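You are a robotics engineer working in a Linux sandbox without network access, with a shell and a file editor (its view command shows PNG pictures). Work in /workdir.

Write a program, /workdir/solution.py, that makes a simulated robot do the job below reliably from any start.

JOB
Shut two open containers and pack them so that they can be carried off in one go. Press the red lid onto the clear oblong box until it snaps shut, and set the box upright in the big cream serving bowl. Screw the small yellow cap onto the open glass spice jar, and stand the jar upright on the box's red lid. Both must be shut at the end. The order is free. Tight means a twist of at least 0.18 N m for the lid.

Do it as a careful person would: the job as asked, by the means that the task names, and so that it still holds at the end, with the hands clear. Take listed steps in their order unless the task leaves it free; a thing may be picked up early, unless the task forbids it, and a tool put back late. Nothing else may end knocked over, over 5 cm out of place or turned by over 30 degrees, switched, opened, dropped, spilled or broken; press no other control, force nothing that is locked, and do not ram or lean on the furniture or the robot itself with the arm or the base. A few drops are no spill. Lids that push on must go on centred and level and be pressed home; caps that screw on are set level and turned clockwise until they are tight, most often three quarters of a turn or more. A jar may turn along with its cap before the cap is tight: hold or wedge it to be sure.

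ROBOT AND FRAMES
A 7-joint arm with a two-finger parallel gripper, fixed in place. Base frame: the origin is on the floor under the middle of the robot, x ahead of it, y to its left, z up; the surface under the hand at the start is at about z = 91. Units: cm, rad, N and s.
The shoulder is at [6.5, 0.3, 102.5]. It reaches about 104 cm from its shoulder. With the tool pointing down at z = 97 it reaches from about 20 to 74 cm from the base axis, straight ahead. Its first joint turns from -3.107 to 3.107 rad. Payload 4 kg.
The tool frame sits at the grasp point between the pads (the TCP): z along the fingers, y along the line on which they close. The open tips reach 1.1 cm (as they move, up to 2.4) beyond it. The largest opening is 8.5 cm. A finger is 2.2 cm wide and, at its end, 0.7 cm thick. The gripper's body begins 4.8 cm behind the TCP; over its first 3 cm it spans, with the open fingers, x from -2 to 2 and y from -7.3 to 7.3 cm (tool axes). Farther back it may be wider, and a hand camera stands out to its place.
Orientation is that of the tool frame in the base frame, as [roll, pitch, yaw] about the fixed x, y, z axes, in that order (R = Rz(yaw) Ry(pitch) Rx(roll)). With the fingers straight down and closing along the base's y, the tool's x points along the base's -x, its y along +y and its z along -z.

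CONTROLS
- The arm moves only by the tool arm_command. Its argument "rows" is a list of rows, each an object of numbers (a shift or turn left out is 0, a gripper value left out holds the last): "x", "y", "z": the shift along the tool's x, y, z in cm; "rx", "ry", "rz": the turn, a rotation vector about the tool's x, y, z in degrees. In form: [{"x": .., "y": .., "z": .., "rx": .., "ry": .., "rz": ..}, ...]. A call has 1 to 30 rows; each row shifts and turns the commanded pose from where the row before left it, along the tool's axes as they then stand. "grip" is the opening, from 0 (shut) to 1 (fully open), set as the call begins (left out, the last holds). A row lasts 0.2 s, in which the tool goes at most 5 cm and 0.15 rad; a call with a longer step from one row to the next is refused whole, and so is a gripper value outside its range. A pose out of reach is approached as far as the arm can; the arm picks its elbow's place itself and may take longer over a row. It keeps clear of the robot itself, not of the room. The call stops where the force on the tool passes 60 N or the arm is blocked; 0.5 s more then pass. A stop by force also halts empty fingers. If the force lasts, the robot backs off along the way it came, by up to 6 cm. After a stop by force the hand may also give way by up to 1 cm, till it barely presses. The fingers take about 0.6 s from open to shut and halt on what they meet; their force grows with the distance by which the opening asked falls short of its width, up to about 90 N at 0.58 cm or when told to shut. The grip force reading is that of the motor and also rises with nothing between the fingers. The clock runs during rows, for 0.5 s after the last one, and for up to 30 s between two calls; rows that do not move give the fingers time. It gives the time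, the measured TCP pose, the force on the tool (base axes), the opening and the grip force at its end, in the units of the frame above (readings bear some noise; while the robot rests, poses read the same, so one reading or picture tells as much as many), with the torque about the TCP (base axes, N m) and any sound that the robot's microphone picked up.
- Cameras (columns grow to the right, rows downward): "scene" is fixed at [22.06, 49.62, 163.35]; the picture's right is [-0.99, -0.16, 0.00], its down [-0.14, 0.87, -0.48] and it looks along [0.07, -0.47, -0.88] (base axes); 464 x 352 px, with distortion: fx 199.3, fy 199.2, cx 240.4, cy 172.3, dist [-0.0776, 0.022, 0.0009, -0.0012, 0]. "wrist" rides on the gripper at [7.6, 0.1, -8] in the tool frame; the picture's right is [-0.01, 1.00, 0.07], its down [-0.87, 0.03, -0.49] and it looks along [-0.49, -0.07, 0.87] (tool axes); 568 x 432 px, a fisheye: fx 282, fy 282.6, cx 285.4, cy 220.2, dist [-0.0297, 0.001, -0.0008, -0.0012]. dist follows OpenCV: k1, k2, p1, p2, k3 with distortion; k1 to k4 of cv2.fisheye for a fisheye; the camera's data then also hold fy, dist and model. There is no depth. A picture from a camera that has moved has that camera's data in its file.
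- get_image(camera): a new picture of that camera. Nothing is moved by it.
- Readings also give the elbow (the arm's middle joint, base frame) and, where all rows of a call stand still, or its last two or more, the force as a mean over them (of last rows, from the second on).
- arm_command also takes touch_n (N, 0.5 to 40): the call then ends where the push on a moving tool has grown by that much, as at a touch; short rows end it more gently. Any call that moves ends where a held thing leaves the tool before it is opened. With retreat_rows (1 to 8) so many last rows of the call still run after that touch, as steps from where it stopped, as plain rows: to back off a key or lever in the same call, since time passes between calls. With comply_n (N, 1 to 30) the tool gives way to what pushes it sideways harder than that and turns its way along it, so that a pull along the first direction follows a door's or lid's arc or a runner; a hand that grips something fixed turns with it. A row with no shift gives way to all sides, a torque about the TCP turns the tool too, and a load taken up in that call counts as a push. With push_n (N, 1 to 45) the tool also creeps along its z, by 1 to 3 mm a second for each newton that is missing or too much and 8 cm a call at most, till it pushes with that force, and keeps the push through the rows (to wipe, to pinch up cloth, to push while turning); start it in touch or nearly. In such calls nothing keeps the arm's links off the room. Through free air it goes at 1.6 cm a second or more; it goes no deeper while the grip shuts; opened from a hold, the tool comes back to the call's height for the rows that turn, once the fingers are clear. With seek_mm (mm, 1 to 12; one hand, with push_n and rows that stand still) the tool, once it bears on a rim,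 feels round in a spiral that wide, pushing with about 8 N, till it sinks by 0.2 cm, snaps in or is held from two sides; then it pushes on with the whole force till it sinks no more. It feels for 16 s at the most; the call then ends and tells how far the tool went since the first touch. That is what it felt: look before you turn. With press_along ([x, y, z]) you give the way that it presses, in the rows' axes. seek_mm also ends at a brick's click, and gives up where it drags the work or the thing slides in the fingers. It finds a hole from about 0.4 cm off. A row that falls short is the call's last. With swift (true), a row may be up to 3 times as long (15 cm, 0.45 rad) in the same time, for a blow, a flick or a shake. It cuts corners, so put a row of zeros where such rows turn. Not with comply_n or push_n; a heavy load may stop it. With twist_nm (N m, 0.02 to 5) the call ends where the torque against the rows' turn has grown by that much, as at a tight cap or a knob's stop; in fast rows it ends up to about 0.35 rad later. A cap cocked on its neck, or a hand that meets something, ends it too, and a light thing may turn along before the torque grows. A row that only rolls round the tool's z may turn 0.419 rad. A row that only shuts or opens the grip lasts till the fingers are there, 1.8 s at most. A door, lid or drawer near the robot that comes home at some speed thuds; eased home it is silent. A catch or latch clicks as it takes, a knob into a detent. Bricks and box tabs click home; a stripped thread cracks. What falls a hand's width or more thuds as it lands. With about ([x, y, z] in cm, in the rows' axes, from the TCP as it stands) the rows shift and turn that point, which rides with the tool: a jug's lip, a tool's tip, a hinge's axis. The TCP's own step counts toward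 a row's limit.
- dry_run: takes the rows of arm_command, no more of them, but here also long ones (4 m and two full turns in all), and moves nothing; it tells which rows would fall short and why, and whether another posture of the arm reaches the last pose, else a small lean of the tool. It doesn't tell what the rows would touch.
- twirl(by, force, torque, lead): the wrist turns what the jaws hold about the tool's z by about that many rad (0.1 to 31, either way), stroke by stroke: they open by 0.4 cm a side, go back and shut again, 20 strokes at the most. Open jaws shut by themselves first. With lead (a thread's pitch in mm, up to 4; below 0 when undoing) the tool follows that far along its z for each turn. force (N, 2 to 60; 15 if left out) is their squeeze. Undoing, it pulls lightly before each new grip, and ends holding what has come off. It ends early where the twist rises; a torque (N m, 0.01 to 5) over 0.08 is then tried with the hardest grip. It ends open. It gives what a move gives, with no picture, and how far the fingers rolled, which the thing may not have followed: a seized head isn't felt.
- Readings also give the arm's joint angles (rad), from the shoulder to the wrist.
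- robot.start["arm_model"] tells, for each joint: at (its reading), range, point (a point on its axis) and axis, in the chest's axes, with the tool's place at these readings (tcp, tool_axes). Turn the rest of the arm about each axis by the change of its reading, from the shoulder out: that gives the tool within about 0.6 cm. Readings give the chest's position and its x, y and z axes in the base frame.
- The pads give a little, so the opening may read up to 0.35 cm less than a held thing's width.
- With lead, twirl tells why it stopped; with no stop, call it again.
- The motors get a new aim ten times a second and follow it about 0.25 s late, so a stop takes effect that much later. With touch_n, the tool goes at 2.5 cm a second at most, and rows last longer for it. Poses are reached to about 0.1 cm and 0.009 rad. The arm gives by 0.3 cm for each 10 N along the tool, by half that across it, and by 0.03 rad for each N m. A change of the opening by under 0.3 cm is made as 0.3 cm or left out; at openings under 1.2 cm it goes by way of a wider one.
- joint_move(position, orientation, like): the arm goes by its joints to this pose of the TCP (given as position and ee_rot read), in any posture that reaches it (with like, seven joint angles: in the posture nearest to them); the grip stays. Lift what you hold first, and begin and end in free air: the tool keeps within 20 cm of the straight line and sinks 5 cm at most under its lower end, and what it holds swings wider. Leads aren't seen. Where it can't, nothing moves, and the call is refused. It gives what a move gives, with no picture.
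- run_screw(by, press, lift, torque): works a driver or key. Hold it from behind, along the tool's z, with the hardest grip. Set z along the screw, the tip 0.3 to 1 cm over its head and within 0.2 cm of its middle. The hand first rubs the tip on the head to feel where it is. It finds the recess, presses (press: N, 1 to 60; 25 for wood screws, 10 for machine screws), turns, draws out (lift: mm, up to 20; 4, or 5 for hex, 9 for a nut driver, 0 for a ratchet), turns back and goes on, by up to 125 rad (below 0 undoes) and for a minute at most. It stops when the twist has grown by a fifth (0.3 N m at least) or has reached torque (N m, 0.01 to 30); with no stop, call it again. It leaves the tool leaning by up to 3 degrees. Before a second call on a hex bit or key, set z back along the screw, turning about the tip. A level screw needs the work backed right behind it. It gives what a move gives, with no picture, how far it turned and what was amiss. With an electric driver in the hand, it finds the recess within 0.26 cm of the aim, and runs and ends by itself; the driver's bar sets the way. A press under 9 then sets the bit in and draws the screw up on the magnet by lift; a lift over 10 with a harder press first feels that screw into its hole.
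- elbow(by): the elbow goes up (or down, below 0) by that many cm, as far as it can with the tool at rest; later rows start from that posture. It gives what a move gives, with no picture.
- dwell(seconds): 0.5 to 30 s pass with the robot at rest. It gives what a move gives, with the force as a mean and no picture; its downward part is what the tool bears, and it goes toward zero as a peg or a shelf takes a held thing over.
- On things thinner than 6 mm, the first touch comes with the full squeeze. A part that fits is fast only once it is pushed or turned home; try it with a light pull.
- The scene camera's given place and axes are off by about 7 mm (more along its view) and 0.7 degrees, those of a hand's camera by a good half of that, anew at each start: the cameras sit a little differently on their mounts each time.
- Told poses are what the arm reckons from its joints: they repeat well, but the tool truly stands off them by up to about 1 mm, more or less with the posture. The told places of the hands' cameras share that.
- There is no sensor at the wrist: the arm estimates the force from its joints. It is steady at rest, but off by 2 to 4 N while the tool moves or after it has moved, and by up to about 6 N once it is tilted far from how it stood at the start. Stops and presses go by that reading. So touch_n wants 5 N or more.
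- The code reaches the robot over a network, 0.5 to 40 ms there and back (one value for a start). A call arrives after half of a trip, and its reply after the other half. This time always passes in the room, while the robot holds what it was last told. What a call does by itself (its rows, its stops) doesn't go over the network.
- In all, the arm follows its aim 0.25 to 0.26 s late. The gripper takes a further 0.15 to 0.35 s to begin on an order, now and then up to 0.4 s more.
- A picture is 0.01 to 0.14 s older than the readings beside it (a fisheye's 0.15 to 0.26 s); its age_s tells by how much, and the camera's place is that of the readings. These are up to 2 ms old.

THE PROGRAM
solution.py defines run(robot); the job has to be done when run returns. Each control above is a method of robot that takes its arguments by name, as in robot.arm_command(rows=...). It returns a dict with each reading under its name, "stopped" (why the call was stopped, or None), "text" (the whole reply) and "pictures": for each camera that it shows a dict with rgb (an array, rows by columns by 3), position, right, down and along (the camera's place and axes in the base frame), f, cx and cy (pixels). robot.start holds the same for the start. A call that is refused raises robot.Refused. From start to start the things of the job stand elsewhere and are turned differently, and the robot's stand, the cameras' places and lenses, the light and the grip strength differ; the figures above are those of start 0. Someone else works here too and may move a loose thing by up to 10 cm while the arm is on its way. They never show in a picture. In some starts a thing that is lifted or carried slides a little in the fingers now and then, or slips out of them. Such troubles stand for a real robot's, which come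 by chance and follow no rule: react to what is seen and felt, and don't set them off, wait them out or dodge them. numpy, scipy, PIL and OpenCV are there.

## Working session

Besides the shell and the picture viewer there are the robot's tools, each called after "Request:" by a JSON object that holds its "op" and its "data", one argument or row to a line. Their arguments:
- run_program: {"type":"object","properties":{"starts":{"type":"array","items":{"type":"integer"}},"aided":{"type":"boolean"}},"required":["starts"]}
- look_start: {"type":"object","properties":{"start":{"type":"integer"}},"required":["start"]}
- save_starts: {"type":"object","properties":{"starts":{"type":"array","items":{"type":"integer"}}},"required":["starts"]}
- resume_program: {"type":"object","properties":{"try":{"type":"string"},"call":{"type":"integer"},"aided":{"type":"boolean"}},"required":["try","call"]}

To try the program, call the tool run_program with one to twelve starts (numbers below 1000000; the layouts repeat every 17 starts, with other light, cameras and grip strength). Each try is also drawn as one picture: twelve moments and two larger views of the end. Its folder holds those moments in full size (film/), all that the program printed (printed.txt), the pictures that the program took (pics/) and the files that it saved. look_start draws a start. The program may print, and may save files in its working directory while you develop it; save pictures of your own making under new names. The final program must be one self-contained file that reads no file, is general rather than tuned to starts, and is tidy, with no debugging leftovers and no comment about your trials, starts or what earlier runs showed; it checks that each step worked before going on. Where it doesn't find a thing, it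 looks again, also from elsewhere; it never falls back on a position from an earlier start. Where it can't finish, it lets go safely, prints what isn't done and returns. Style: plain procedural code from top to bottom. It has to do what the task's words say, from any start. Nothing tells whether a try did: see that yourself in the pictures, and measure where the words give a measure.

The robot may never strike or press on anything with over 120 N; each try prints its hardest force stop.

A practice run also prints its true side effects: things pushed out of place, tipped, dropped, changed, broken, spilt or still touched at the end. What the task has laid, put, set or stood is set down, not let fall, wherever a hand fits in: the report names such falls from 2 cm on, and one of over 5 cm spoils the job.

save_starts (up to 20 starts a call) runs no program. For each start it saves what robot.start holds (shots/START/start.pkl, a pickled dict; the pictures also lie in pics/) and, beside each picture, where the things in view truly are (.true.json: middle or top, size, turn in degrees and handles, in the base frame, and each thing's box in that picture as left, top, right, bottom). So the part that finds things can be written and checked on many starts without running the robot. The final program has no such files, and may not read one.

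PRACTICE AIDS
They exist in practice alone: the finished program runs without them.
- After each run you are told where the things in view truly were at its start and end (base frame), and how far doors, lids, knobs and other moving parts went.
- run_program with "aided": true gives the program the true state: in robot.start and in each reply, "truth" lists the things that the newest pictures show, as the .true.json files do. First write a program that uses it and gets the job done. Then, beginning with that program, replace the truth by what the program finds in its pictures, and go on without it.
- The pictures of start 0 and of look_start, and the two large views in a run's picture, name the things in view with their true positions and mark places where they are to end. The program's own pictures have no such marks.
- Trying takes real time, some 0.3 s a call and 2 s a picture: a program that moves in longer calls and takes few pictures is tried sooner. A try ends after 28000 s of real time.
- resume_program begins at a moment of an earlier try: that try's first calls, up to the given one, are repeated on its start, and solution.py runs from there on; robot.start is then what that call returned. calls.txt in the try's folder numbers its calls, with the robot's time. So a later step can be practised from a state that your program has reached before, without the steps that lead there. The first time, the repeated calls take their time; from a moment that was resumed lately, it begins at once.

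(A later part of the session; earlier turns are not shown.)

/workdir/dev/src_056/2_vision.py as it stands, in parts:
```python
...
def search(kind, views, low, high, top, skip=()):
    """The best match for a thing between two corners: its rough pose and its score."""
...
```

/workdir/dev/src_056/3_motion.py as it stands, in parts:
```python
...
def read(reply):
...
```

```bash
cd /workdir && cat src/6_jar.py src/7_box.py; cat dev/hook.py; cat dev/build.sh
```

```text
# ---------------------------------------------------------------- the jar

PROP = 39    # the jar's lean when it lies crosswise in the open box
# The cap has a millimetre of play on the neck. Where it lands on the lip, it is lifted and tried this far aside.
CAP_SHIFTS = [radius * heading(angle) for radius, every in ((0, 360), (0.13, 60), (0.26, 36)) for angle in range(0, 360, every)]


def on_side(standing):
    """Poses in which the cap, or the capped jar, lies at this place, each with what speaks against it."""
    middle = np.r_[standing[:2], world["counter"] + 2.05]
    turns = [turned(UP, bearing(middle - SHOULDER) + side) @ turned((0, 1, 0), 89) for side in (90, -90)]
    return [(3.0, pose_from(middle + tall["cap"] / 2 * axes[:, 2], axes)) for axes in turns]


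def find_cap(robot):
    """Find the cap, or the capped jar, set it upright if it has fallen over, and feel how high its top is."""
    for _ in range(4):
        if tilt_of(locate(robot, "cap")) < TIPPED:
            height = touch_top(robot, "cap")
            rise(robot, HOVER)
            if height > HEIGHT["cap"] - 0.35:
                return height
            things["cap"][2] = world["counter"] + HEIGHT["cap"]
            bring(robot, "cap", on_side(handy_place("cap", things["cap"])))
            mouth, axes = things["cap"][:3], axes_of(things["cap"])
            things["cap"] = pose_from(mouth - HEIGHT["cap"] * axes[:, 2], axes @ turned((1, 0, 0), 180))
        standing = handy_place("cap", things["cap"])
        bring(robot, "cap", [(0, standing)] + on_side(standing))
    raise Trouble("the cap does not stay upright")


def choose_crosswise(kind, hold):
    """What speaks against the best two grips on a round thing, its pose turned for the first, and the angle to the second."""
    points = obstacles(kind)
    turns = [upright(things[kind], things[kind][2], yaw) for yaw in range(0, 450, 15)]
    costs = [awkwardness(pose, hold, points, HOVER) + 0.001 * abs(posture(*hand_on(pose, hold))[2]) for pose in turns]
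    cost, first, steps = min((max(costs[first:first + steps + 1]) + 0.1 * (6 - steps) ** 2, first, steps)
                             for first, steps in product(range(24), (6, 4, 3, 0)))
    print("centre cost", kind, round(cost, 2), 15 * steps) #D
    return cost, turns[first], 15 * steps


def centre(robot, kind, hold):
    """Grip a round thing twice, crosswise if there is room, which tells exactly where its middle is."""
    _, pose, angle = choose_crosswise(kind, hold)
    things[kind] = pose
    reach_round(robot, kind, hold)
    for turn in sorted({0, angle}):
        arm["held"], hold = None, hold._replace(axes=pointing(turn))
        set_opening(robot, hold.opening)
        settle(robot, *hand_on(pose, hold), 0.08)
        close_on(robot, kind, hold)
        jaws = arm["tool"][:, 1]
        pose[:3] += jaws * (jaws @ (arm["tcp"] - pose[:3]))
    dev_pose("centred", kind, pose) #D
    arm["hold"] = hold_of(pose)


def lay_cap(robot):
    """Set the cap level onto the jar's neck."""
    if find_cap(robot) > HEIGHT["jar"]:
        make_handy(robot, "cap")
    locate(robot, "jar")
    look_round(robot, "bowl", "lid", "box")
    if apart(things["jar"], SHOULDER) > 61 or choose_crosswise("jar", by_body())[0] > 2:
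        make_handy(robot, "jar")
    centre(robot, "jar", by_body())
    release(robot)
    centre(robot, "cap", BY_CAP)
    on_lip = upright(things["jar"], world["counter"] + HEIGHT["jar"] + HEIGHT["cap"])
    on_lip = handiest(on_lip, 15, arm["hold"], obstacles("jar", "cap"))[1]
    carry(robot, on_lip, HOVER)
    see_hold(snap(robot))
    tcp, tool = hand_on(on_lip, arm["hold"], 0.4)
    for shift in CAP_SHIFTS:
        settle(robot, tcp + shift, tool, (0.04, 0.04, 0.15))
        if not feel(robot, -2.4 * UP):
            raise Trouble("the jar is not under the cap")
        dev_state("CHECK cap touch" if shift.any() else "cap touch") #D
        check_hold()
        if arm["tcp"][2] < tcp[2] - 1:
            break
        rise(robot, tcp[2] - arm["tcp"][2], 0.2)
    else:
        raise Trouble("the cap does not go onto the neck")
    release(robot)
    tall["cap"] = SHUT_JAR
    del things["jar"]


def free_sweep():
    """The yaws, from first to last, through which the hand can turn the cap clockwise where it is."""
    tcp, points = hand_on(things["cap"], BY_CAP)[0], obstacles("cap")
    yaws = bearing(tcp - SHOULDER) + np.arange(110, -111, -10)
    free = [room(tcp, pointing(yaw), BY_CAP.opening, points) > 2 for yaw in yaws]
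    runs = [[yaw for yaw, _ in run] for clear, run in groupby(zip(yaws, free), lambda pair: pair[1]) if clear]
    return max(runs, key=len, default=[])


def screw_down(robot):
    """Run the cap down its thread, pressing the jar on the counter so that it stands still."""
    loose = find_cap(robot)
    if apart(things["cap"], SHOULDER) > 62 or len(free_sweep()) < 7:
        make_handy(robot, "cap")
    yaws = free_sweep()
    if len(yaws) < 4:
        raise Trouble("there is no room to turn the cap")
    things["cap"][3] = yaws[0]
    reach_round(robot, "cap", BY_CAP)
    for stroke in range(int(np.ceil(400 / (yaws[0] - yaws[-1])))):
        tcp, arm["held"] = arm["tcp"], None
        set_opening(robot, BY_CAP.opening)
        follow(robot, swing((tcp, arm["tool"]), (tcp, pointing(yaws[0])), 2))
        settle(robot, tcp, pointing(yaws[0]), 0.07)
        close_on(robot, "cap", BY_CAP)
        set_opening(robot, 0)
        read(robot.arm_command(rows=[{"rz": 10.0}] * (len(yaws) - 1), push_n=30 if stroke else 18, twist_nm=0.5))
        dev_state("stroke") #D
        ease_off(robot)
    release(robot)
    if touch_top(robot, "cap") > max(SHUT_JAR + 0.12, loose - 0.15):
        raise Trouble("the cap has not run down its thread")
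    rise(robot, HOVER)


def in_box(side, lean, turn=0.0, lift=0.8):
    """The capped jar's pose over the box's floor, leaning towards one of its long sides."""
    yaw = things["box"][3] + side
    axes = turned(UP, yaw) @ turned((0, 1, 0), lean) @ turned(UP, turn)
    foot = np.r_[things["box"][:2], world["counter"] + FLOOR + lift + 2.12 * np.sin(np.radians(lean))]
    return pose_from(foot - 0.05 * lean * heading(yaw) + SHUT_JAR * axes[:, 2], axes)


def choose_wedging():
    """The best hold for wedging the jar in the box, the jar's pose turned to suit, and the side to lean it to."""
    options, points = [], obstacles("cap")
    for lean, camera in product((30, 20, 10), (1, -1)):
        hold = by_cap(lean, 0.95, camera)
        taking, start = handiest(things["cap"], 15, hold, points)
        for side in (90, -90):
            poses = in_box(side, 0, 0, HEIGHT["box"] - 1), in_box(side, PROP, 15), in_box(side, PROP, -15)
            wedging = sum(awkwardness(pose, hold._replace(opening=hold.width), obstacles("cap", "box"), HOVER) for pose in poses)
            options.append((taking + wedging - 0.02 * lean, hold, start, side))
    print("   choose wedging", [round(float(o[0]), 1) for o in options]) #D
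    return min(options, key=lambda option: option[0])[1:]


def twist_wedged(robot, side, twist):
    """Press the jar into the box and turn the cap. Tells whether the twist grew by as much as asked."""
    hold = arm["hold"]
    glide(robot, *hand_on(in_box(side, PROP, 15), hold), 0.5)
    read(robot.arm_command(rows=[{}] * 10, push_n=42, press_along=(-UP @ arm["tool"]).tolist()))
    dev_state("wedged") #D
    clockwise = dict(zip(("rx", "ry", "rz"), (-UP @ hold.axes).tolist()))
    reply = read(robot.arm_command(rows=[clockwise] * 30, about=((-UP - hold.place) @ hold.axes).tolist(), twist_nm=twist))
    print("CHECK twist", twist, (reply["stopped"] or "no stop")[:34], reply.get("heard") or ""); dev_state("twisted") #D
    check_hold()
    ease_off(robot)
    rise(robot, 0.8)
    return "torque grew" in str(reply["stopped"]) and arm["width"] < hold.width + 0.15


def tighten(robot):
    """Glass slides too easily on the counter, so for the last twist the jar is wedged in the open box,
    with its foot against one side and its body on the other's rim. The arm's own friction counts as
    up to 0.2 N m of twist, so that much more is asked for than the 0.18 N m that make the cap tight."""
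    find_cap(robot)
    find_box(robot)
    hold, things["cap"], side = choose_wedging()
    reach_round(robot, "cap", hold)
    close_on(robot, "cap", hold)
    carry_over(robot, "box", lambda: in_box(side, 0, 0, HEIGHT["box"] + 1))
    if glide(robot, *hand_on(in_box(side, 0), arm["hold"]), 0.5, touch_n=12):
        raise Trouble("the jar does not go into the box")
    set_opening(robot, 0)
    leans = [hand_on(in_box(side, lean), arm["hold"]) for lean in np.linspace(0, PROP, 14)]
    follow(robot, leans)
    world["tight"] = any(twist_wedged(robot, side, twist) for twist in (0.55, 0.48, 0.42, 0.38))
    glide(robot, *leans[-1], 0.5)
    follow(robot, leans[::-1])
    rise(robot, HEIGHT["box"])
    put_down(robot, handiest(handy_place("cap", arm["taken_from"]), 15, hold, obstacles("cap"))[1])


# ---------------------------------------------------------------- the box

# The lid's way onto the box: along, across, its top over the box's, roll and pitch. The lid has hardly any play,
# so first an end tab and then one side of the skirt hook over the light box and draw it into line.
SEATING = np.array([(0.7, 0.4, 3.7, 0, 4), (0.7, 0.4, 2.65, 0, 4), (-0.2, 0.4, 2.65, 0, 4), (-0.55, 0.4, 2.25, 0, 0),
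                    (-0.45, 0.75, 1.9, -8, 0), (-0.45, -0.15, 1.9, -8, 0), (-0.45, -0.55, 1.05, 0, 0)])


def over_box(along, across, height, roll=0.0, pitch=0.0):
    box = things["box"]
    return np.r_[box[:3] + axes_of(box) @ (along, across, height), box[3], roll, pitch, 0, 0]


def beside_box():
    """A pose of the lid from which the camera sees the box past it."""
    for across in (4.5, 3.5, 2.5, 1.5):
        pose = over_box(0, across, 4.4, 8)
        if room_for("lid", pose, obstacles("lid", "box")) > 1.5:
            break
    return pose


def find_box(robot):
    if apart(locate(robot, "box"), SHOULDER) > 61:
        make_handy(robot, "box")


def lay_lid(robot):
    hold, things["lid"], goal = choose("lid", over_box(0, 0, 1), "box")[1:]
    things["box"][3] = goal[3]
    pinch_rim(robot, hold)
    world["snapped"] = False
    for _ in range(3):
        see_hold(carry_over(robot, "box", beside_box))
        side = -np.sign(axes_of(things["box"])[:, 1] @ (things["box"][:3] - SHOULDER))
        stages = SEATING * (1, side, 1, side, 1)
        settle(robot, *hand_on(over_box(*stages[0]), arm["hold"]), 0.08)
        path = np.vstack([np.linspace(a, b, 6)[1:] for a, b in zip(stages, stages[1:])])
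        caught = follow(robot, [hand_on(over_box(*stage), arm["hold"]) for stage in path], touch_n=12)
        dev_fit(caught) #D
        check_hold()
        if world["snapped"] or not caught:
            release(robot)
            things["box"][:2], things["lid"][2] = things["lid"][:2], world["counter"] + SHUT_BOX
            return
        rise(robot, over_box(*stages[0])[2] - held_pose(arm["tcp"], arm["tool"])[2], 0.4)
    raise Trouble("the lid does not go onto the box")


def lid_lies_right(robot):
    """Whether the lid lies level with its skirt down round the box. The fingers stay on it if it does."""
    if abs(things["lid"][2] - world["counter"] - SHUT_BOX) > 1 or tilt_of(things["lid"]) > 2:
        return False
    if abs(touch_top(robot, "lid") - SHUT_BOX) < 0.38:
        return True
    rise(robot, HOVER)
    return False


def shut_box(robot):
    if apart(locate(robot, "lid"), things["box"]) > 12:
        find_box(robot)
    if not lid_lies_right(robot):
        lay_lid(robot)
        if not lid_lies_right(robot):
            raise Trouble("the lid lies askew on the box")
    for force in (25, 45, 45):
        read(robot.arm_command(rows=[{}] * 8, push_n=force, press_along=(-UP @ arm["tool"]).tolist()))
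        dev_state("pressed") #D
        if world["snapped"]:
            break
    else:
        raise Trouble("the lid did not snap shut")
    tall["lid"], things["lid"][2] = SHUT_BOX, world["counter"] + SHUT_BOX
    del things["box"]
    ease_off(robot)
    rise(robot, HOVER)


import pickle, time, sys, io
np.set_printoptions(precision=2, suppress=True, linewidth=220)
DEV = {"truth": {}, "pics": [], "reply": None}
DEV_NAMES = {"food box": "box", "cumin jar": "jar", "serving bowl": "bowl"}

def dev_truth(reply):
    for t in reply.get("truth") or []:
        if "centre" not in t or "size" not in t: continue
        n = t["name"]
        if n == "lid": n = "lid" if max(t["size"]) > 8 else "cap"
        n = DEV_NAMES.get(n, n)
        old = DEV["truth"].get(n)
        if old and (n in SHAPE or n in ("salt shaker", "pepper mill")) and apart(np.array(old["centre"]), np.array(t["centre"])) > 1.6 and arm.get("held") not in (n, {"box": "lid", "jar": "cap"}.get(n, "")):
            print("   MOVED", n, old["centre"], old["yaw"], "->", t["centre"], t["yaw"], t["tilt"], "t", DEV["reply"]["t"], "tcp", arm["tcp"])
        if n == arm.get("held"):
            off = (np.array(t["centre"]) - arm["tcp"]) @ arm["tool"]
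            if DEV.get("off") is not None and np.linalg.norm(off - DEV["off"]) > 0.22: print("   SLID", n, off - DEV["off"], "tilt", t["tilt"], "t", DEV["reply"]["t"], "w", arm["width"])
            DEV["off"] = off
        if not arm.get("held"): DEV["off"] = None
        DEV["truth"][n] = t

def dev_reply(reply):
    DEV["reply"] = reply
    dev_truth(reply)
    e = dev_extra(reply)
    if any("touch" not in x and "asked" not in x for x in e): print("   !! t", reply["t"], e)

def dev_extra(r):
    return [l[:200] for l in r['text'].split('\n') if l.split(':')[0] not in ('t','position','ee_rot','wrist_force','moment','width','grasp_force','joint angles','elbow','chest position','chest axes',"joints allow a turn about the tool's z of") and not l.startswith(("mean", "stops so"))]

def dev_start(robot):
    DEV["out"] = sys.stdout; sys.stdout = DEV["log"] = io.StringIO()
    get = robot.get_image
    def get_image(**kw):
        r = get(**kw); dev_truth(r); return r
    robot.get_image = get_image

def dev_picture(picture, load):
    DEV["pics"].append(dict(pic=picture, p=arm["tcp"], R=arm["tool"], w=arm["width"], load=load, truth=dict(DEV["truth"]),
                            things={k: v.copy() for k, v in things.items()}, tall=dict(tall), held=arm["held"], hold=tuple(arm.get("hold") or ()),
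                            mount=world["mount"].copy(), counter=world["counter"], t=DEV["reply"]["t"],
                            stack=[f.name for f in __import__("traceback").extract_stack()][-6:-2]))

def dev_unmoved(kind):
    t = DEV["truth"].get(kind)
    return t is not None and apart(np.array(t["centre"]), things[kind]) < 0.7

def dev_pose(tag, kind, pose):
    t = DEV["truth"].get(kind)
    if t is None: print(" #%d" % len(DEV["pics"]), tag, kind, pose); return
    print(" #%d" % len(DEV["pics"]), tag, kind, pose[:3], "err", np.r_[(pose[:3] - [*t["centre"][:2], t["foot_top_z"][1]]) @ turned(UP, pose[3]), wrap(pose[3] - t["yaw"], 180) * (kind in ("lid", "box"))], pose[4:], "tilt", t["tilt"])

def dev_fit(stage):
    T = DEV["truth"]
    if "lid" in T and "box" in T:
        print("   stage", stage, (np.array(T["lid"]["centre"]) - [*T["box"]["centre"][:2], T["box"]["foot_top_z"][1] - 0.84]) @ axes_of(things["box"]), wrap(T["lid"]["yaw"] - T["box"]["yaw"], 180), T["lid"]["tilt"], "box", T["box"]["centre"], T["box"]["tilt"], arm["width"])

def dev_state(tag):
    r = DEV["reply"]
    near = [(k, t["centre"], t["yaw"], t["tilt"]) for k, t in DEV["truth"].items() if k in SHAPE and apart(np.array(t["centre"]), arm["tcp"]) < 9]
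    print(" ", tag, "t", r["t"], arm["tcp"] - [0, 0, world["counter"]], "F", r["wrist_force"], "Mz", r["moment"][2], "w", r["width"], "q7 %.0f" % arm["roll"], arm["tool"][2, :2], *near, (r["stopped"] or "")[:45])

def dev_end():
    sys.stdout = DEV["out"]; text = DEV["log"].getvalue(); open("log.txt", "w").write(text)
    pickle.dump(DEV["pics"], open("views.pkl", "wb"))
    print("\n".join([l[:170] for l in text.split("\n") if any(k in l for k in ("TROUBLE", "MOVED", "SLID", "CHECK", "Done", "Not done"))][:25]))
    print("end t", DEV["reply"]["t"], "pictures", len(DEV["pics"]), "cpu %.0f" % time.process_time())

dev_run = run
def run(robot):
    dev_start(robot)
    try: dev_run(robot)
    except SystemExit: print("TROUBLE gave up (dev)")
    finally: dev_end()
#!/bin/sh
cd /workdir
if [ "$1" = final ]; then cat src/*.py | grep -v '#D$' > solution.py; else cat src/*.py dev/hook.py $2 $3 > solution.py; fi
python -m py_compile solution.py && wc -l solution.py
```

```bash
cd /workdir && cat src/2_vision.py; cat dev/resume.py; cat dev/x11.py
```

```text
# ---------------------------------------------------------------- pictures

def camera_of(view, mount=None):
    """The hand camera's place and axes, corrected for how it truly sits on its bracket."""
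    mount = world["mount"] if mount is None else mount
    eye = view["eye"] + view["tool"] @ mount[:3]
    return eye, turned(mount[3:], 1.0) @ view["axes"]


def project(view, points, mount=None):
    eye, axes = camera_of(view, mount)
    q = (points - eye) @ axes.T
    radius = np.hypot(q[..., 0], q[..., 1]) + 1e-9
    angle = np.arctan2(radius, q[..., 2])
    bent = angle * np.polyval(np.r_[view["dist"][3::-1], 1.0], np.minimum(angle, 1.4) ** 2)
    return view["middle"] + view["focal"] * q[..., :2] * (bent / radius)[..., None]


def sample(image, pixels):
    return cv2.remap(image, pixels.astype(np.float32), None, cv2.INTER_LINEAR)


def grown(mask, radius):
    disc = cv2.getStructuringElement(cv2.MORPH_ELLIPSE, (2 * radius + 1, 2 * radius + 1))
    return cv2.dilate(mask.astype(np.uint8), disc) > 0


def shadow(view, points):
    """True on the pixels that a convex body with these corners covers."""
    mask = np.zeros(view["grey"].shape, np.uint8)
    corners = np.round(8 * project(view, points)).astype(np.int32)
    return cv2.fillConvexPoly(mask, cv2.convexHull(corners), 1, shift=3) > 0


def open_sight(view, tcp, width, load):
    """1 where the picture shows the room; 0 on the hand, on its load and outside the lens circle."""
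    rows, columns = view["grey"].shape
    hidden = np.ones((rows, columns), np.uint8)
    cv2.circle(hidden, tuple(int(c) for c in view["middle"]), int(0.49 * columns), 0, -1)
    hidden[[0, -1]] = hidden[:, [0, -1]] = 1
    half, tip = width / 2, tip_reach(width)
    finger = [(1.1, half, tip), (1.1, half + 0.8, tip), (1.1, half + 1.7, tip - 1.5),
              (1.1, half, tip - 4), (1.1, half + 1.9, tip - 4)]
    links = [(1.9, half + 0.2, tip - 3.8), (1.9, half + 3.4, tip - 3.8), (1.9, 0.9, -7), (1.9, 7.4, -7)]
    for part in (finger, links):
        for side in (1, -1):
            corners = np.array([(face * x, side * y, z) for x, y, z in part for face in (1, -1)])
            between = (corners[:, None] + corners[None]).reshape(-1, 3) / 2
            hidden |= shadow(view, tcp + between @ view["tool"].T)
    if load is not None:
        hidden |= shadow(view, load)
    return (~grown(hidden, 7)).astype(np.float32)


def make_view(picture, tcp, tool, width, load=None):
    rgb = cv2.GaussianBlur(picture["rgb"].astype(np.float32), (0, 0), 0.8) + 8
    red, green, blue = cv2.split(np.log(rgb))
    view = {"eye": np.array(picture["position"], float), "tool": tool,
            "axes": np.array([picture["right"], picture["down"], picture["along"]], float),
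            "focal": np.array([picture["f"], picture.get("fy", picture["f"])]),
            "middle": np.array([picture["cx"], picture["cy"]]), "dist": np.array(picture["dist"], float),
            "colour": np.log(rgb), "grey": (red + green + blue) / 3,
            "red": red - green - 0.5 * np.maximum(green - blue, 0)}
    view["open"] = open_sight(view, tcp, width, load)
    view["edges"] = cv2.morphologyEx(view["grey"], cv2.MORPH_GRADIENT, np.ones((3, 3), np.uint8)) > 0.12
    plain = (view["open"] > 0) & (view["red"] < 0.3)
    lit = plain & (view["grey"] >= np.percentile(view["grey"][plain], 55))
    view["counter"] = counter = np.median(view["colour"][lit], axis=0)
    warm, yellow = (hue - np.median(hue[lit]) for hue in (red - green, green - blue))
    view["shows"] = {"lid": np.clip((view["red"] - 0.25) / 0.2, 0, 1),
                     "cap": np.clip((yellow - np.maximum(warm, 0) - 0.2) / 0.17, 0, 1) * (warm > -0.12),
                     "spice": np.clip((warm + yellow - 0.18) / 0.15, 0, 1) * (warm > 0) * (warm < yellow + 0.12)}
    r, g, b = cv2.split(np.exp(view["colour"] - counter))
    view["lid"], view["cap"] = r - g, g - b
    return view


# ---------------------------------------------------------------- finding things

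def evidence(kind, view, grid, cell):
    """What speaks for a thing on a level grid, the lie of edges and its colour, and how much each cell counts."""
    pixels = project(view, grid)
    weight, colour = sample(view["open"], pixels), np.zeros(grid.shape[:2])
    if kind in ("lid", "cap"):
        return sample(view["shows"][kind], pixels)[..., None], weight
    if kind == "jar":
        rays = grid - SPICE * UP - view["eye"]
        past_cap = np.linalg.norm(np.cross(things["cap"][:3] - UP - view["eye"], rays), axis=2) / np.linalg.norm(rays, axis=2)
        colour = sample(view["shows"]["spice"], project(view, grid - SPICE * UP)) * (past_cap > 2.6)
    weight *= sample((~grown(view["red"] > 0.4, 6)).astype(np.float32), pixels)
    grey = cv2.GaussianBlur(sample(view["grey"], pixels), (0, 0), 0.8)
    gx, gy = cv2.Sobel(grey, -1, 1, 0), cv2.Sobel(grey, -1, 0, 1)
    edges = np.dstack([gx * gx - gy * gy, 2 * gx * gy]) / (gx * gx + gy * gy + 0.005)[..., None]
    return np.dstack([cv2.GaussianBlur(edges, (0, 0), 0.24 / cell), colour]), weight


def stencils(kind, yaw, cell):
    """The patterns that a thing's parts leave in its evidence; a perfect match scores 1."""
    a, b, r = SHAPE[kind]
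    reach = int((np.hypot(a - r, b - r) + r + 2.6) / cell)
    x, y = np.meshgrid(*[np.arange(-reach, reach + 1) * cell] * 2)
    c, s, _ = heading(yaw)
    x, y = c * x + s * y, c * y - s * x
    u, v = np.abs(x) - (a - r), np.abs(y) - (b - r)
    outside = np.hypot(np.maximum(u, 0), np.maximum(v, 0)) + np.minimum(np.maximum(u, v), 0) - r
    inner, outer = outside < 0, (outside > 1.2) & (outside < 2.4)
    patch = (inner / inner.sum() - outer / outer.sum())[..., None]
    if kind in ("lid", "cap"):
        return [patch]
    ny, nx = np.gradient(outside, cell)
    band = np.exp(-0.5 * (outside / (0.6 * cell)) ** 2)
    sides = [band * ((u > v) == end) * ((x if end else y) * sign > 0) for end in (0, 1) for sign in (1, -1)]
    rims = [np.dstack([nx * nx - ny * ny, 2 * nx * ny, 0 * x]) * (side / side.sum())[..., None]
            for side in ([band] if kind == "bowl" else sides)]
    return rims + [patch * (0, 0, 1)] * (4 if kind == "jar" else 0)


def search(kind, views, low, high, top, skip=()):
    """The best match for a thing between two corners: its rough pose and its score."""
    cell = {"lid": 0.4, "bowl": 0.4}.get(kind, 0.2)
    level = top - {"lid": 0.7, "cap": 0.6, "bowl": 0}.get(kind, FLANGE)
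    border = len(stencils(kind, 0, cell)[0]) // 2
    xs, ys = (np.arange(low[i] - border * cell, high[i] + border * cell, cell) for i in (0, 1))
    grid = np.dstack(np.meshgrid(xs, ys, [level]))
    total, count = 0, 0
    for view in views:
        found, weight = evidence(kind, view, grid, cell)
        ray = view["eye"] - grid
        weight = weight * (ray[..., 2] / np.linalg.norm(ray, axis=2)) ** 2
        total, count = total + found * weight[..., None], count + weight[..., None]
    mean = (total / np.maximum(count, min(0.3 * len(views), 1))).astype(np.float32)
    if kind == "box":
        mean /= np.sqrt(cv2.GaussianBlur((mean ** 2).sum(2), (0, 0), 1.5 / cell))[..., None] * 2 + 0.2
    middles = grid[border:-border, border:-border]
    allowed = np.ones(middles.shape[:2], bool)
    for place, radius in skip:
        allowed &= apart(middles, place) > radius
    best, pose = -np.inf, None
    for yaw in np.arange(0, 180, {"box": 3, "lid": 5}.get(kind, 180)):
        parts = [cv2.matchTemplate(mean, part.astype(np.float32), cv2.TM_CCORR) for part in stencils(kind, yaw, cell)]
        score = np.prod(np.maximum(parts, 0.01), axis=0) ** (1 / len(parts))
        score[~allowed] = -1
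        at = np.unravel_index(np.argmax(score), score.shape)
        if score[at] > best:
            best, pose = float(score[at]), upright(middles[at], top, yaw)
    return pose, best


def silhouette(kind, pose, eye):
    """The points of a thing that form its outline from this eye, in its own axes, and their normals."""
    points, normals = ring(kind, 32 if kind in ("cap", "jar") else 96)
    levels = {"lid": [(0.4, 0), (0.12, 0.12), (0, 0.4), (0, SKIRT)],
              "cap": [(0.1, 0), (0, 0.1), (0, HEIGHT["cap"])], "box": [(0, FLANGE)], "jar": [(0, 0.4)]}.get(kind, [(0, 0)])
    rings = [points - inset * normals - depth * UP for inset, depth in levels]
    if kind == "lid":
        tab = (np.abs(points[:, 1:2]) < 2.7)
        rings.append(np.where(tab, points + 0.05 * normals - (SKIRT + TAB) * UP, rings[-1]))
    rings = np.array(rings)
    ray = rings - (eye - pose[:3]) @ axes_of(pose)
    outermost = np.argmax((ray * normals).sum(2) / np.maximum(-ray[..., 2], 0.1), axis=0)
    return rings[outermost, np.arange(len(points))], normals


def placed(pose, points, normals):
    return pose[:3] + (points + normals * [pose[6], pose[7], 0]) @ axes_of(pose).T


def trace(kind, pose, view, span):
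    """Look across the expected outline, up to span to each side, for the true one in a picture."""
    points, normals = silhouette(kind, pose, camera_of(view)[0])
    expected = project(view, placed(pose, points, normals))
    outward = (project(view, placed(pose, points + 0.1 * normals, normals)) - expected) / 0.1
    along = project(view, placed(pose, points + 0.1 * np.cross(UP, normals), normals)) - expected
    across = along[:, ::-1] * [1, -1] / np.linalg.norm(along, axis=1, keepdims=True)
    offsets = np.arange(-span - 0.6, span + 0.61, 0.04)
    lines = expected[:, None] + offsets[None, :, None] * outward[:, None]
    image = view[{"lid": "lid", "cap": "cap", "bowl": "colour"}.get(kind, "grey")]
    spread = (-3, -2, -1, 0, 1, 2, 3) if kind in ("box", "bowl") else (-1, 0, 1)
    profile = np.mean([sample(image, lines + k * along[:, None]) for k in spread], axis=0)
    profile = cv2.GaussianBlur(profile, (21, 1), 2.2)
    slope = np.gradient(profile, 0.04, axis=1)
    if kind == "bowl":
        strength, least = np.linalg.norm(slope, axis=2), 0.2
    elif kind in ("box", "jar"):
        strength, least = np.gradient(slope, 0.04, axis=1) * (-1 if kind == "box" else 1), 0.4
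    else:
        strength, least = -slope, 0.2
    near = np.exp(-0.5 * (offsets / span) ** 2) * (np.abs(offsets) <= span)
    crest = (strength >= np.roll(strength, 1, axis=1)) & (strength >= np.roll(strength, -1, axis=1))
    peak = np.clip(np.argmax(strength * crest * near, axis=1), 1, len(offsets) - 2)
    before, at, after = (strength[np.arange(len(peak)), peak + k] for k in (-1, 0, 1))
    shift = offsets[peak] + 0.02 * (after - before) / np.maximum(2 * at - before - after, 1e-6)
    seen = expected + shift[:, None] * outward
    visible = sample(view["open"], expected[None])[0] > 0.99
    good = visible & (at > least) & (near[peak] > 0)
    good[good] &= sample(view["open"], np.clip(seen, -9, 9999)[None])[0][good] > 0.99
    return {"view": view, "points": points[good], "normals": normals[good], "seen": seen[good],
            "across": across[good], "visible": int(visible.sum())}


def misfit(traced, pose, mount=None):
    pixels = project(traced["view"], placed(pose, traced["points"], traced["normals"]), mount)
    return ((pixels - traced["seen"]) * traced["across"]).sum(1)


def facing(views, pose):
    """The views that look steeply enough on this place."""
    return [v for v in views if apart(v["eye"], pose) < 0.85 * (v["eye"][2] - pose[2])]


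def fit(poses, slack, views, spans=(0.9, 0.5, 0.3), mount_slack=(0,) * 6):
    """Fit the things' outlines, and the camera's mount if it has slack, to the pictures.

    slack tells for each figure of each pose how far it may be off; 0 keeps it fixed.
    Returns the poses, the mount and for each thing the share of its outline that matches.
    """
    kinds = list(poses)
    first = np.concatenate([world["mount"]] + [poses[kind] for kind in kinds])
    scale = np.concatenate([mount_slack] + [slack[kind] for kind in kinds]).astype(float)
    free = scale > 0

    def unpack(steps):
        full = first.copy()
        full[free] += steps * scale[free]
        return dict(zip(kinds, full[6:].reshape(-1, 8))), full[:6]

    def residuals(steps):
        now, mount = unpack(steps)
        errors = np.concatenate([[]] + [misfit(t, now[kind], mount) for kind, t in traces])
        return np.r_[np.sign(errors) * np.sqrt(np.log1p((errors / soft) ** 2)), steps]

    steps = np.zeros(free.sum())
    for span in spans:
        now, mount = unpack(steps)
        kept, world["mount"], soft = world["mount"], mount, max(0.8, 3 * span)
        traces = [(kind, trace(kind, now[kind], view, span)) for kind in kinds
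                  for view in (facing(views, now[kind]) or views)]
        world["mount"] = kept
        steps = least_squares(residuals, steps, diff_step=None, max_nfev=15).x
    now, mount = unpack(steps)
    share = {}
    for kind in kinds:
        own = [t for k, t in traces if k == kind]
        matched = sum((np.abs(misfit(t, now[kind], mount)) < 1.6).sum() for t in own)
        share[kind] = matched / max(sum(t["visible"] for t in own), 12)
    return now, mount, share


def fit_tumbled(kind, near, views, most_tilt):
    """The pose in which the lid or the cap best covers its colour in the pictures, and how much it covers."""
    outline = ring(kind, 24)[0]
    coloured, whole = (np.vstack([outline, outline - depth * UP]) for depth in (SKIRT, tall[kind]))
    colours = [(view["shows"][kind] - 0.45) * view["open"] for view in views]
    glass = [(0.02 - 0.04 * grown(~grown(view["edges"], 8), 10)) * view["open"] for view in views]

    def top_and_axes(figures):
        axes = Rotation.from_euler("ZYZ", figures[3:], degrees=True).as_matrix()
        return figures[:3] + SKIRT / 2 * axes[:, 2], axes

    def covered(top, axes, points, gains):
        return np.concatenate([gain[shadow(view, top + points @ axes.T)] for view, gain in zip(views, gains)])

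    def cost(figures):
        top, axes = top_and_axes(figures)
        sunk = max(world["counter"] - top[2] - ((whole if kind == "cap" else coloured) @ axes[2]).min(), 0)
        jar = covered(top, axes, whole, glass).sum() if tall[kind] == SHUT_JAR else 0
        return 500 * sunk - covered(top, axes, coloured, colours).sum() - jar

    bounds = [(x - 4, x + 4) for x in near[:2]] + [(world["counter"], world["counter"] + 20), (-270, 270), (0, most_tilt), (-135, 135)]
    standing = np.r_[near[:3] - SKIRT / 2 * UP, wrap(near[3]), 0, 0]
    best = differential_evolution(cost, bounds, x0=standing, maxiter=80, tol=0.002, polish=False, seed=0).x
    gains = covered(*top_and_axes(best), coloured, colours)
    print("   tumbled", kind, best, "%.2f %.0f" % (gains.mean(), gains.sum())) #D
    return pose_from(*top_and_axes(best)), gains.sum() * (gains.sum() > 0.2 * len(gains))


def bare_counter(view):
    """1 where the picture shows nothing but the counter, lit or in shadow."""
    change = view["colour"] - view["counter"]
    shade = change.mean(2)
    tint = np.abs(change - shade[..., None]).max(2)
    smooth = ~grown((shade < -0.9) | (tint > 0.22) | view["edges"], 13)
    count, patches = cv2.connectedComponents(smooth.astype(np.uint8))
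    alike = [n for n in range(1, count) if np.median((shade - 2 * tint)[patches == n]) > -0.5]
    return view["open"] * grown(np.isin(patches, alike), 12)


def map_counter(views):
    """Carve away all space through which bare counter is seen; what is left standing is clutter."""
    grid = np.dstack(np.meshgrid(np.arange(25.0, 96), np.arange(-70.0, 61), [world["counter"]]))
    masks = [bare_counter(view) for view in views]
    layers = []
    for height in range(TALLEST):
        free, sightings = 0, 0
        for view, mask in zip(views, masks):
            pixels = project(view, grid + height * UP)
            free, sightings = free + (sample(mask, pixels) > 0.9), sightings + sample(view["open"], pixels)
        if height == 0:
            agreed = free > np.maximum(0.5 * sightings, 1)
            first = grid[np.arange(len(grid)), np.argmax(agreed, axis=1)][agreed.any(1)]
            world["edge"] = theilslopes(first[:, 0], first[:, 1], method="joint")[:2]
            world["bare"] = grid[free > 0]
            covered = (free == 0) & (sightings > 0.5) & (from_edge(grid) > 3)
            standing = grown(~grown(~covered, 1), 1)
        standing = standing & (free == 0)
        layers.append(grid[standing] + height * UP)
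    clutter = np.vstack(layers[1:])
    for kind, pose in things.items():
        beside = apart(clutter[:, None], shell(kind, pose)).min(1) > (3.0 if kind == "jar" else 1.5)
        clutter = clutter[beside & (outside_of(kind, upright(pose, pose[2], pose[3]), clutter) > 0)]
    world["clutter"] = clutter
"""python dev/resume.py RUN PIC -> dev/state.py with the program's state at that picture"""
exec(open('/workdir/dev/off.py').read())
import base64, zlib
L=pickle.load(open('/workdir/runs/%s/views.pkl'%sys.argv[1],'rb')); l=L[int(sys.argv[2])-1]
tall.update(HEIGHT); world.update(mount=L[10]['mount'],counter=L[10]['counter']); things.update(L[10]['things'])
map_counter([view_of(x) for x in L[:10]]); set_counter(l['counter'])
S=dict(world=dict(world,mishaps=[],snapped=False,tight=True),things=l['things'],tall=l['tall'],held=l['held'],hold=l['hold'],truth=l['truth'])
open('/workdir/dev/state.py','w').write('''
def dev_init(robot):
    import base64, zlib
    S = pickle.loads(zlib.decompress(base64.b64decode(%r)))
    world.update(S["world"]); things.update(S["things"]); tall.update(S["tall"]); DEV["truth"].update(S["truth"])
    arm.update(held=S["held"], hold=Hold(*S["hold"]) if S["hold"] else None)
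    if S["held"]: arm["taken_from"] = things[S["held"]].copy()
    DEV["reply"] = robot.start
    read(robot.start)
    return DEV["truth"], lambda *a: print(*a, file=DEV["out"])
''' % base64.b64encode(zlib.compress(pickle.dumps(S))))
print('t',l['t'],l['held'],l['stack'])
for i,x in enumerate(open('/workdir/runs/%s/calls.txt'%sys.argv[1])):
    if 'get_image' in x and abs(float(x.split()[1])-l['t'])<1.5: print(x.strip())

def dev_run(robot):
    T, out = dev_init(robot)
    for _ in range(3):
        if succeeds(robot, find_cap): break
        let_go(robot)
    out(T["cap"]["centre"], T["cap"]["tilt"], things["cap"])
```

```bash
cd /workdir && ls runs | tail -12; grep -n "wedg\|twist\|TROUBLE" runs/056_start21/log.txt | cut -c1-330; echo; grep -n "TROUBLE\|!!" runs/056_start27/log.txt | cut -c1-250 | head -12
```

```text
055_start23
055_start24
056_start21
056_start22
056_start24
056_start25
056_start26
056_start27
056_start28
056_start29
056_start30
056_start31
73:   choose wedging [644.7, 60.8, 629.9, 67.1, 321.2, 325.0, 307.4, 332.0, 20.3, 742.9, 8.3, 750.4]
77:  wedged t 432.4 [57.03  4.57 10.6 ] F [-6.3, -3.6, 41.1] Mz 0.12 w 3.89 q7 1 [0.5  0.16] ('box', [61.8, 4.5, 94.0], 92.0, 3) ('jar', [60.8, 4.6, 96.7], 106.0, 41) ('cap', [57.8, 4.5, 100.0], 169.0, 41) 
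78:CHECK twist 0.55 no stop 
79:  twisted t 443.3 [57.38  4.08 10.19] F [0.3, -5.9, 31.3] Mz 0.44 w 3.83 q7 -10 [ 0.52 -0.17] ('box', [62.5, 4.2, 94.3], 81.0, 9) ('jar', [61.3, 4.2, 96.5], 84.0, 44) ('cap', [58.2, 4.1, 99.7], 133.0, 44) 
81:  wedged t 450.6 [57.05  4.49 10.56] F [-6.5, -3.9, 40.9] Mz 0.07 w 3.83 q7 1 [0.5  0.16] ('box', [61.7, 4.2, 93.9], 79.0, 2) ('jar', [60.8, 4.6, 96.7], 106.0, 42) ('cap', [57.8, 4.4, 100.1], 168.0, 42) 
83:CHECK twist 0.48 stopped in row 8: the force on the 
84:  twisted t 452.5 [57.11  4.47 10.12] F [1.4, -1.1, -2.0] Mz -0.02 w 3.83 q7 -1 [0.51 0.09] ('box', [61.8, 4.1, 94.1], 73.0, 5) ('jar', [60.9, 4.6, 96.3], 102.0, 43) ('cap', [57.9, 4.4, 99.6], 161.0, 43) stopped in row 8: the force on the tool passe
85:  wedged t 456.7 [56.93  4.5   9.91] F [-6.5, -4.9, 40.6] Mz 0.2 w 3.83 q7 0 [0.5  0.16] ('box', [61.6, 4.3, 93.9], 66.0, 2) ('jar', [60.7, 4.6, 96.1], 106.0, 42) ('cap', [57.7, 4.4, 99.4], 168.0, 43) 
86:CHECK twist 0.42 no stop 
87:  twisted t 466.0 [57.37  4.28  9.33] F [-1.0, -1.9, 25.9] Mz 0.41 w 3.83 q7 -10 [ 0.53 -0.17] ('box', [62.3, 4.3, 93.8], 48.0, 0) ('jar', [61.4, 4.4, 95.9], 84.0, 47) ('cap', [58.2, 4.3, 98.9], 132.0, 47) 
88:  wedged t 473.3 [57.25  4.5   9.2 ] F [-3.9, -2.8, 38.8] Mz 0.14 w 3.83 q7 -2 [0.53 0.16] ('box', [61.8, 4.0, 93.8], 47.0, 0) ('jar', [61.4, 4.6, 95.8], 105.0, 48) ('cap', [58.1, 4.4, 98.8], 167.0, 48) 
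89:CHECK twist 0.38 no stop 
90:  twisted t 481.0 [57.27  4.34  8.1 ] F [0.1, -1.3, 22.5] Mz 0.4 w 3.83 q7 -10 [ 0.52 -0.18] ('box', [62.5, 4.1, 93.8], 25.0, 0) ('jar', [61.9, 4.2, 95.4], 83.0, 59) ('cap', [58.1, 4.4, 97.7], 122.0, 58) 

93:   !! t 508.7 ['heard: snap']
121:   !! t 615.5 ['out of reach, approached as far as the arm can: row 24 (row 24: joint 1 at its end (1 is at the shoulder); short by 1.0 cm and 0.017 rad)']
122:   !! t 616.5 ['out of reach, approached as far as the arm can: row 2 (row 2: joint 1 at its end (1 is at the shoulder); short by 1.8 cm and 0.017 rad)']
123:TROUBLE stow_jar the arm fell short of its aim
137:   !! t 681.9 ['out of reach, approached as far as the arm can: row 4 (row 4: joint 1 at its end (1 is at the shoulder); short by 0.4 cm and 0.035 rad)']
138:   !! t 682.6 ['out of reach, approached as far as the arm can: row 1 (row 1: joint 1 at its end (1 is at the shoulder); short by 1.2 cm and 0.0 rad)']
139:TROUBLE stow_jar the arm fell short of its aim
141:   !! t 688.0 ['out of reach, approached as far as the arm can: row 1 (row 1: joint 1 at its end (1 is at the shoulder); short by 1.4 cm and 0.0 rad)']
142:   !! t 688.8 ['out of reach, approached as far as the arm can: row 1 (row 1: joint 1 at its end (1 is at the shoulder); short by 1.2 cm and 0.0 rad)']
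143:TROUBLE stow_jar the arm fell short of its aim
145:   !! t 692.7 ['out of reach, approached as far as the arm can: row 6 (row 6: joint 1 at its end (1 is at the shoulder); short by 0.3 cm and 0.017 rad)']
146:   !! t 693.5 ['out of reach, approached as far as the arm can: row 1 (row 1: joint 1 at its end (1 is at the shoulder); short by 1.2 cm and 0.0 rad)']
```

```bash
cd /workdir && for r in runs/04[89]_* runs/05[56]_*; do if grep -q "wedged" $r/log.txt; then python - $r <<'E'
import sys,re
r=sys.argv[1]; L=open(r+'/log.txt').read().split('\n')
out=[]
for l in L:
    if 'choose wedging' in l:
        c=eval(l.split('wedging')[1]); i=c.index(min(c)); out.append('cost %.1f lean %d cam %d'%(min(c),(30,20,10)[i//4],(1,-1)[i//2%2]))
    m=re.search(r"(wedged|twisted) .* F (\[.*?\]) Mz (\S+) .*?\[(.*?)\] .*?'box', \[(.*?), (.*?),.*?\], (\S+), (\d+)\)",l)
    if m: out.append(('at %s,%s tool[%s] '%(m[5],m[6],m[4]) if m[1]=='wedged' and len(out)==1 else '')+'%s y%s t%s'%(m[1][0],m[7][:-2],m[8])+(' Mz %s'%m[3] if m[1]=='twisted' else ''))
    if 'CHECK twist' in l: out.append(l.split()[2]+':'+(' '.join(l.split()[5:7]) or 'none'))
print(r[5:],' | '.join(out))
E
fi; done
```

```text
048_start10 cost 0.5 lean 20 cam -1 | 0.55:row 25:
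048_start2 cost 0.1 lean 30 cam 1 | 0.55:row 3:
048_start4 cost 0.6 lean 30 cam 1 | 0.55:row 8:
048_start6 cost 0.3 lean 30 cam 1 | 0.55:row 14:
049_start11 cost -0.1 lean 30 cam 1 | 0.55:row 17:
049_start12 cost -0.1 lean 30 cam 1 | 0.55:row 22:
049_start14 cost 0.0 lean 30 cam 1 | 0.55:row 7:
049_start3 cost -0.1 lean 30 cam 1 | 0.55:row 14:
049_start5 cost -0.0 lean 30 cam 1 | 0.55:row 9:
049_start8 cost 0.0 lean 30 cam 1 | 0.55:row 3:
055_start13 cost 0.3 lean 20 cam 1 | at 63.1,0.9 tool[0.3  0.18] w y-15 t3 | 0.55:row 5: | t y-17 t3 Mz 0.0
055_start15 cost -0.0 lean 30 cam 1 | at 51.3,8.5 tool[-0.13 -0.18] w y-161 t4 | 0.55:row 21: | t y-164 t3 Mz 0.1
055_start16 cost 0.0 lean 30 cam 1 | cost -0.0 lean 30 cam 1 | w y179 t3 | 0.55:row 7: | t y178 t3 Mz -0.06
055_start20 cost -0.0 lean 30 cam 1 | at 49.6,12.6 tool[-0.12 -0.17] w y86 t3 | 0.55:row 12: | t y85 t3 Mz -0.05
055_start23 cost 1.1 lean 10 cam -1 | at 60.1,-0.6 tool[0.5  0.17] w y86 t0 | 0.55:none | t y85 t0 Mz 0.25 | w y87 t0 | 0.48:row 20: | t y86 t0 Mz 0.0
055_start24 cost -0.0 lean 30 cam 1 | at 44.6,3.2 tool[-0.14 -0.16] w y87 t4 | 0.55:row 4: | t y87 t3 Mz -0.06
056_start21 cost 8.3 lean 10 cam -1 | at 61.8,4.5 tool[0.5  0.16] w y92 t3 | 0.55:none | t y81 t9 Mz 0.44 | w y79 t2 | 0.48:row 8: | t y73 t5 Mz -0.02 | w y66 t2 | 0.42:none | t y48 t0 Mz 0.41 | w y47 t0 | 0.38:none | t y25 t0 Mz 0.4
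056_start22 cost -0.1 lean 30 cam 1 | at 55.0,5.4 tool[-0.13 -0.17] w y-145 t4 | 0.55:row 24: | t y-148 t3 Mz 0.0
056_start24 cost -0.0 lean 30 cam 1 | at 44.6,3.2 tool[-0.13 -0.16] w y88 t3 | 0.55:row 4: | t y87 t3 Mz -0.09
056_start25 cost -0.0 lean 30 cam 1 | at 50.9,11.0 tool[-0.13 -0.15] w y121 t4 | 0.55:row 13: | t y120 t3 Mz -0.01
056_start26 cost -0.0 lean 30 cam 1 | at 46.9,2.7 tool[-0.14 -0.16] w y-9 t4 | 0.55:row 3: | t y-10 t4 Mz -0.04
056_start27 cost 1.0 lean 20 cam -1 | at 64.9,-10.4 tool[0.31 0.15] w y176 t4 | 0.55:row 19: | t y175 t3 Mz -0.03
056_start28 cost 0.0 lean 30 cam 1 | at 54.0,12.1 tool[-0.14 -0.19] w y15 t4 | 0.55:row 30: | t y12 t3 Mz 0.0
056_start29 cost 0.2 lean 30 cam 1 | at 60.4,0.0 tool[-0.13 -0.18] w y22 t4 | 0.55:row 10: | t y21 t3 Mz -0.06
056_start30 cost 0.3 lean 20 cam 1 | at 63.0,1.0 tool[0.31 0.18] w y-13 t4 | 0.55:row 4: | t y-14 t3 Mz 0.03
056_start31 cost 0.0 lean 30 cam 1 | at 48.9,3.4 tool[-0.14 -0.17] w y77 t2 | 0.55:row 27: | t y76 t2 Mz -0.01
```

```bash
cd /workdir && head -5 runs/056_start27/calls.txt | cut -c1-300; ls runs/056_start27 runs/056_start27/pics | head -20; cat runs/056_start27/pics/$(ls runs/056_start27/pics | grep json | tail -1) | head -c 900; echo; sed -n 100,125p runs/056_start27/log.txt | cut -c1-260; cat dev/kin.py | head -40
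```

```text
1 0.9 s arm_command
2 8.3 s joint_move
3 13.5 s arm_command
4 13.5 s get_image
5 16.1 s arm_command
runs/056_start27:
calls.txt
film
film.png
log.txt
pics
printed.txt
solution.py
views.pkl

runs/056_start27/pics:
000_scene.json
000_scene.png
000_wrist.json
000_wrist.png
006_wrist.json
006_wrist.png
008_wrist.json
008_wrist.png
011_wrist.json
{"position": [59.35, -39.98, 120.75], "right": [-0.9379, -0.3465, -0.0174], "down": [-0.3433, 0.9341, -0.0979], "along": [0.0501, -0.0858, -0.995], "f": 285.2, "cx": 288.0, "cy": 218.9, "fy": 285.8, "dist": [0.0056, 0.0072, 0.0014, -0.0007], "model": "fisheye", "age_s": 0.195}
 #51 refine share 1.00 lid [ 64.32 -11.03  97.8 ] err [ 0.08 -0.06  0.4  -0.4 ] [ 0.04  0.08 -0.09 -0.08] tilt 0
   choose lid [0.1, 0.1, 0.7, 0.8, 0.8, 0.7]
 #52 refine share 1.00 lid [ 64.15 -11.16  97.32] err [ 0.24  0.08 -0.08 -0.41] [-1.44  0.03  0.14  0.05] tilt 0
  touch lid 6.80 t 548.4 [ 64.3  -11.05   8.77] F [-0.2, -0.2, 2.8] Mz 0.13 w 0.0 q7 -10 [-0.    0.01] ('box', [64.4, -11.1, 93.6], 174.0, 0) ('lid', [64.4, -11.1, 96.6], -6.0, 0) stopped in row 8: the force on the tool chang
   gripped lid 1.2 1.22 13.1
 #53 refine share 1.00 bowl [ 58.22 -37.3  100.3 ] err [-0.18 -0.1  -0.3  -0.  ] [ 0.    0.    0.01 -0.1 ] tilt 0
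 #53 in hand share 0.91 lid [ 58.14 -37.25 102.72] err [-0.02  0.06 -0.08 -0.31] [0.23 0.09 0.   0.  ] tilt 0
 #53    expected lid [ 58.06 -37.16 102.79] err [ 0.03 -0.04 -0.01 -0.27] [ 0.09 -0.11  0.    0.  ] tilt 0
  down t 567.9 [ 57.11 -32.92  11.28] F [1.6, -1.2, 2.6] Mz 0.09 w 1.22 q7 34 [-0.  0.] ('box', [58.3, -37.1, 96.1], -165.0, 0) ('lid', [58.3, -37.1, 99.0], 15.0, 0) ('bowl', [58.4, -37.2, 95.6], -97.0, 0) 
  released t 569.9 [ 57.07 -32.93  12.64] F [1.7, 0.5, 0.2] Mz -0.08 w 2.53 q7 35 [0. 0.] ('box', [58.3, -37.1, 96.0], -165.0, 2) ('lid', [58.4, -37.2, 99.0], 15.0, 2) ('bowl', [58.4, -37.2, 95.6], -97.0, 0) 
   spot lid 0.98
   tumbled lid [ 58.36 -37.09  98.81 -73.13   0.6   88.05] 0.53 22320
   tumbled lid [ 58.32 -37.1   98.85 -71.62   1.01  86.59] 0.53 22334
 #55 refine share 1.00 lid [ 58.36 -37.1  100.07] err [-0.01  0.11  0.07  0.1 ] [-0.01  0.5  -0.03 -0.04] tilt 2
   spot cap 0.99
   tumbled cap [ 48.94  -7.04 100.21 158.95   0.6   23.35] 0.52 2410
   tumbled cap [  48.93   -7.05  100.21 -185.9     1.01  -68.98] 0.52 2416
 #57 refine share 0.98 cap [ 48.94  -7.03 101.03] err [-0.03  0.03  0.03  0.  ] [ 0.  0.  0. -0.] tilt 0
   choose cap [0.2, 0.1, 0.5, 1.2, 2.1, 32.2, 34.5, 2.0, 2.7, 3.5]
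 #58 refine share 0.97 cap [ 48.86  -7.04 101.03] err [-0.03 -0.05  0.03 -0.  ] [ 0.    0.   -0.04 -0.03] tilt 0
   gripped cap 4.29 4.29 17.3
   !! t 615.5 ['out of reach, approached as far as the arm can: row 24 (row 24: joint 1 at its end (1 is at the shoulder); short by 1.0 cm and 0.017 rad)']
   !! t 616.5 ['out of reach, approached as far as the arm can: row 2 (row 2: joint 1 at its end (1 is at the shoulder); short by 1.8 cm and 0.017 rad)']
TROUBLE stow_jar the arm fell short of its aim
  trouble t 616.5 [ 58.22 -33.64  20.22] F [1.9, 2.1, -0.4] Mz -0.14 w 4.29 q7 46 [0.51 0.01] ('box', [58.3, -37.1, 96.0], -165.0, 2) ('jar', [58.1, -33.7, 109.1], -123.0, 0) ('lid', [58.4, -37.2, 99.0], 15.0, 2) ('cap', [58.1, -33.7, 113.5], 161.0, 0) ('bowl'
  down t 630.8 [49.05 -7.1   6.77] F [0.8, 2.4, 0.5] Mz -0.13 w 4.29 q7 69 [0.5 0. ] ('jar', [49.0, -7.2, 95.6], -106.0, 0) ('cap', [49.0, -7.2, 100.1], 177.0, 0) stopped in row 18: the force on the tool chan
import numpy as np, pickle
from scipy.spatial.transform import Rotation as Rot
AM = pickle.load(open('/workdir/shots/2/start.pkl','rb'))['arm_model']
def fk(q):
    R=np.eye(3); t=np.zeros(3); P=[];A=[]
    for i in range(7):
        a=np.array(AM['axis'][i]); p=np.array(AM['point'][i])
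        A.append(R@a); P.append(R@p+t)
        Ri=Rot.from_rotvec(a*(q[i]-AM['at'][i])).as_matrix()
        t=t+R@(p-Ri@p); R=R@Ri
    return R@np.array(AM['tcp'])+t, R@np.array(AM['tool_axes']).T, np.array(P), np.array(A)
def jac(q):
    p,R,P,A=fk(q)
    return np.vstack([np.cross(A,(p-P)/100).T,A.T])
```

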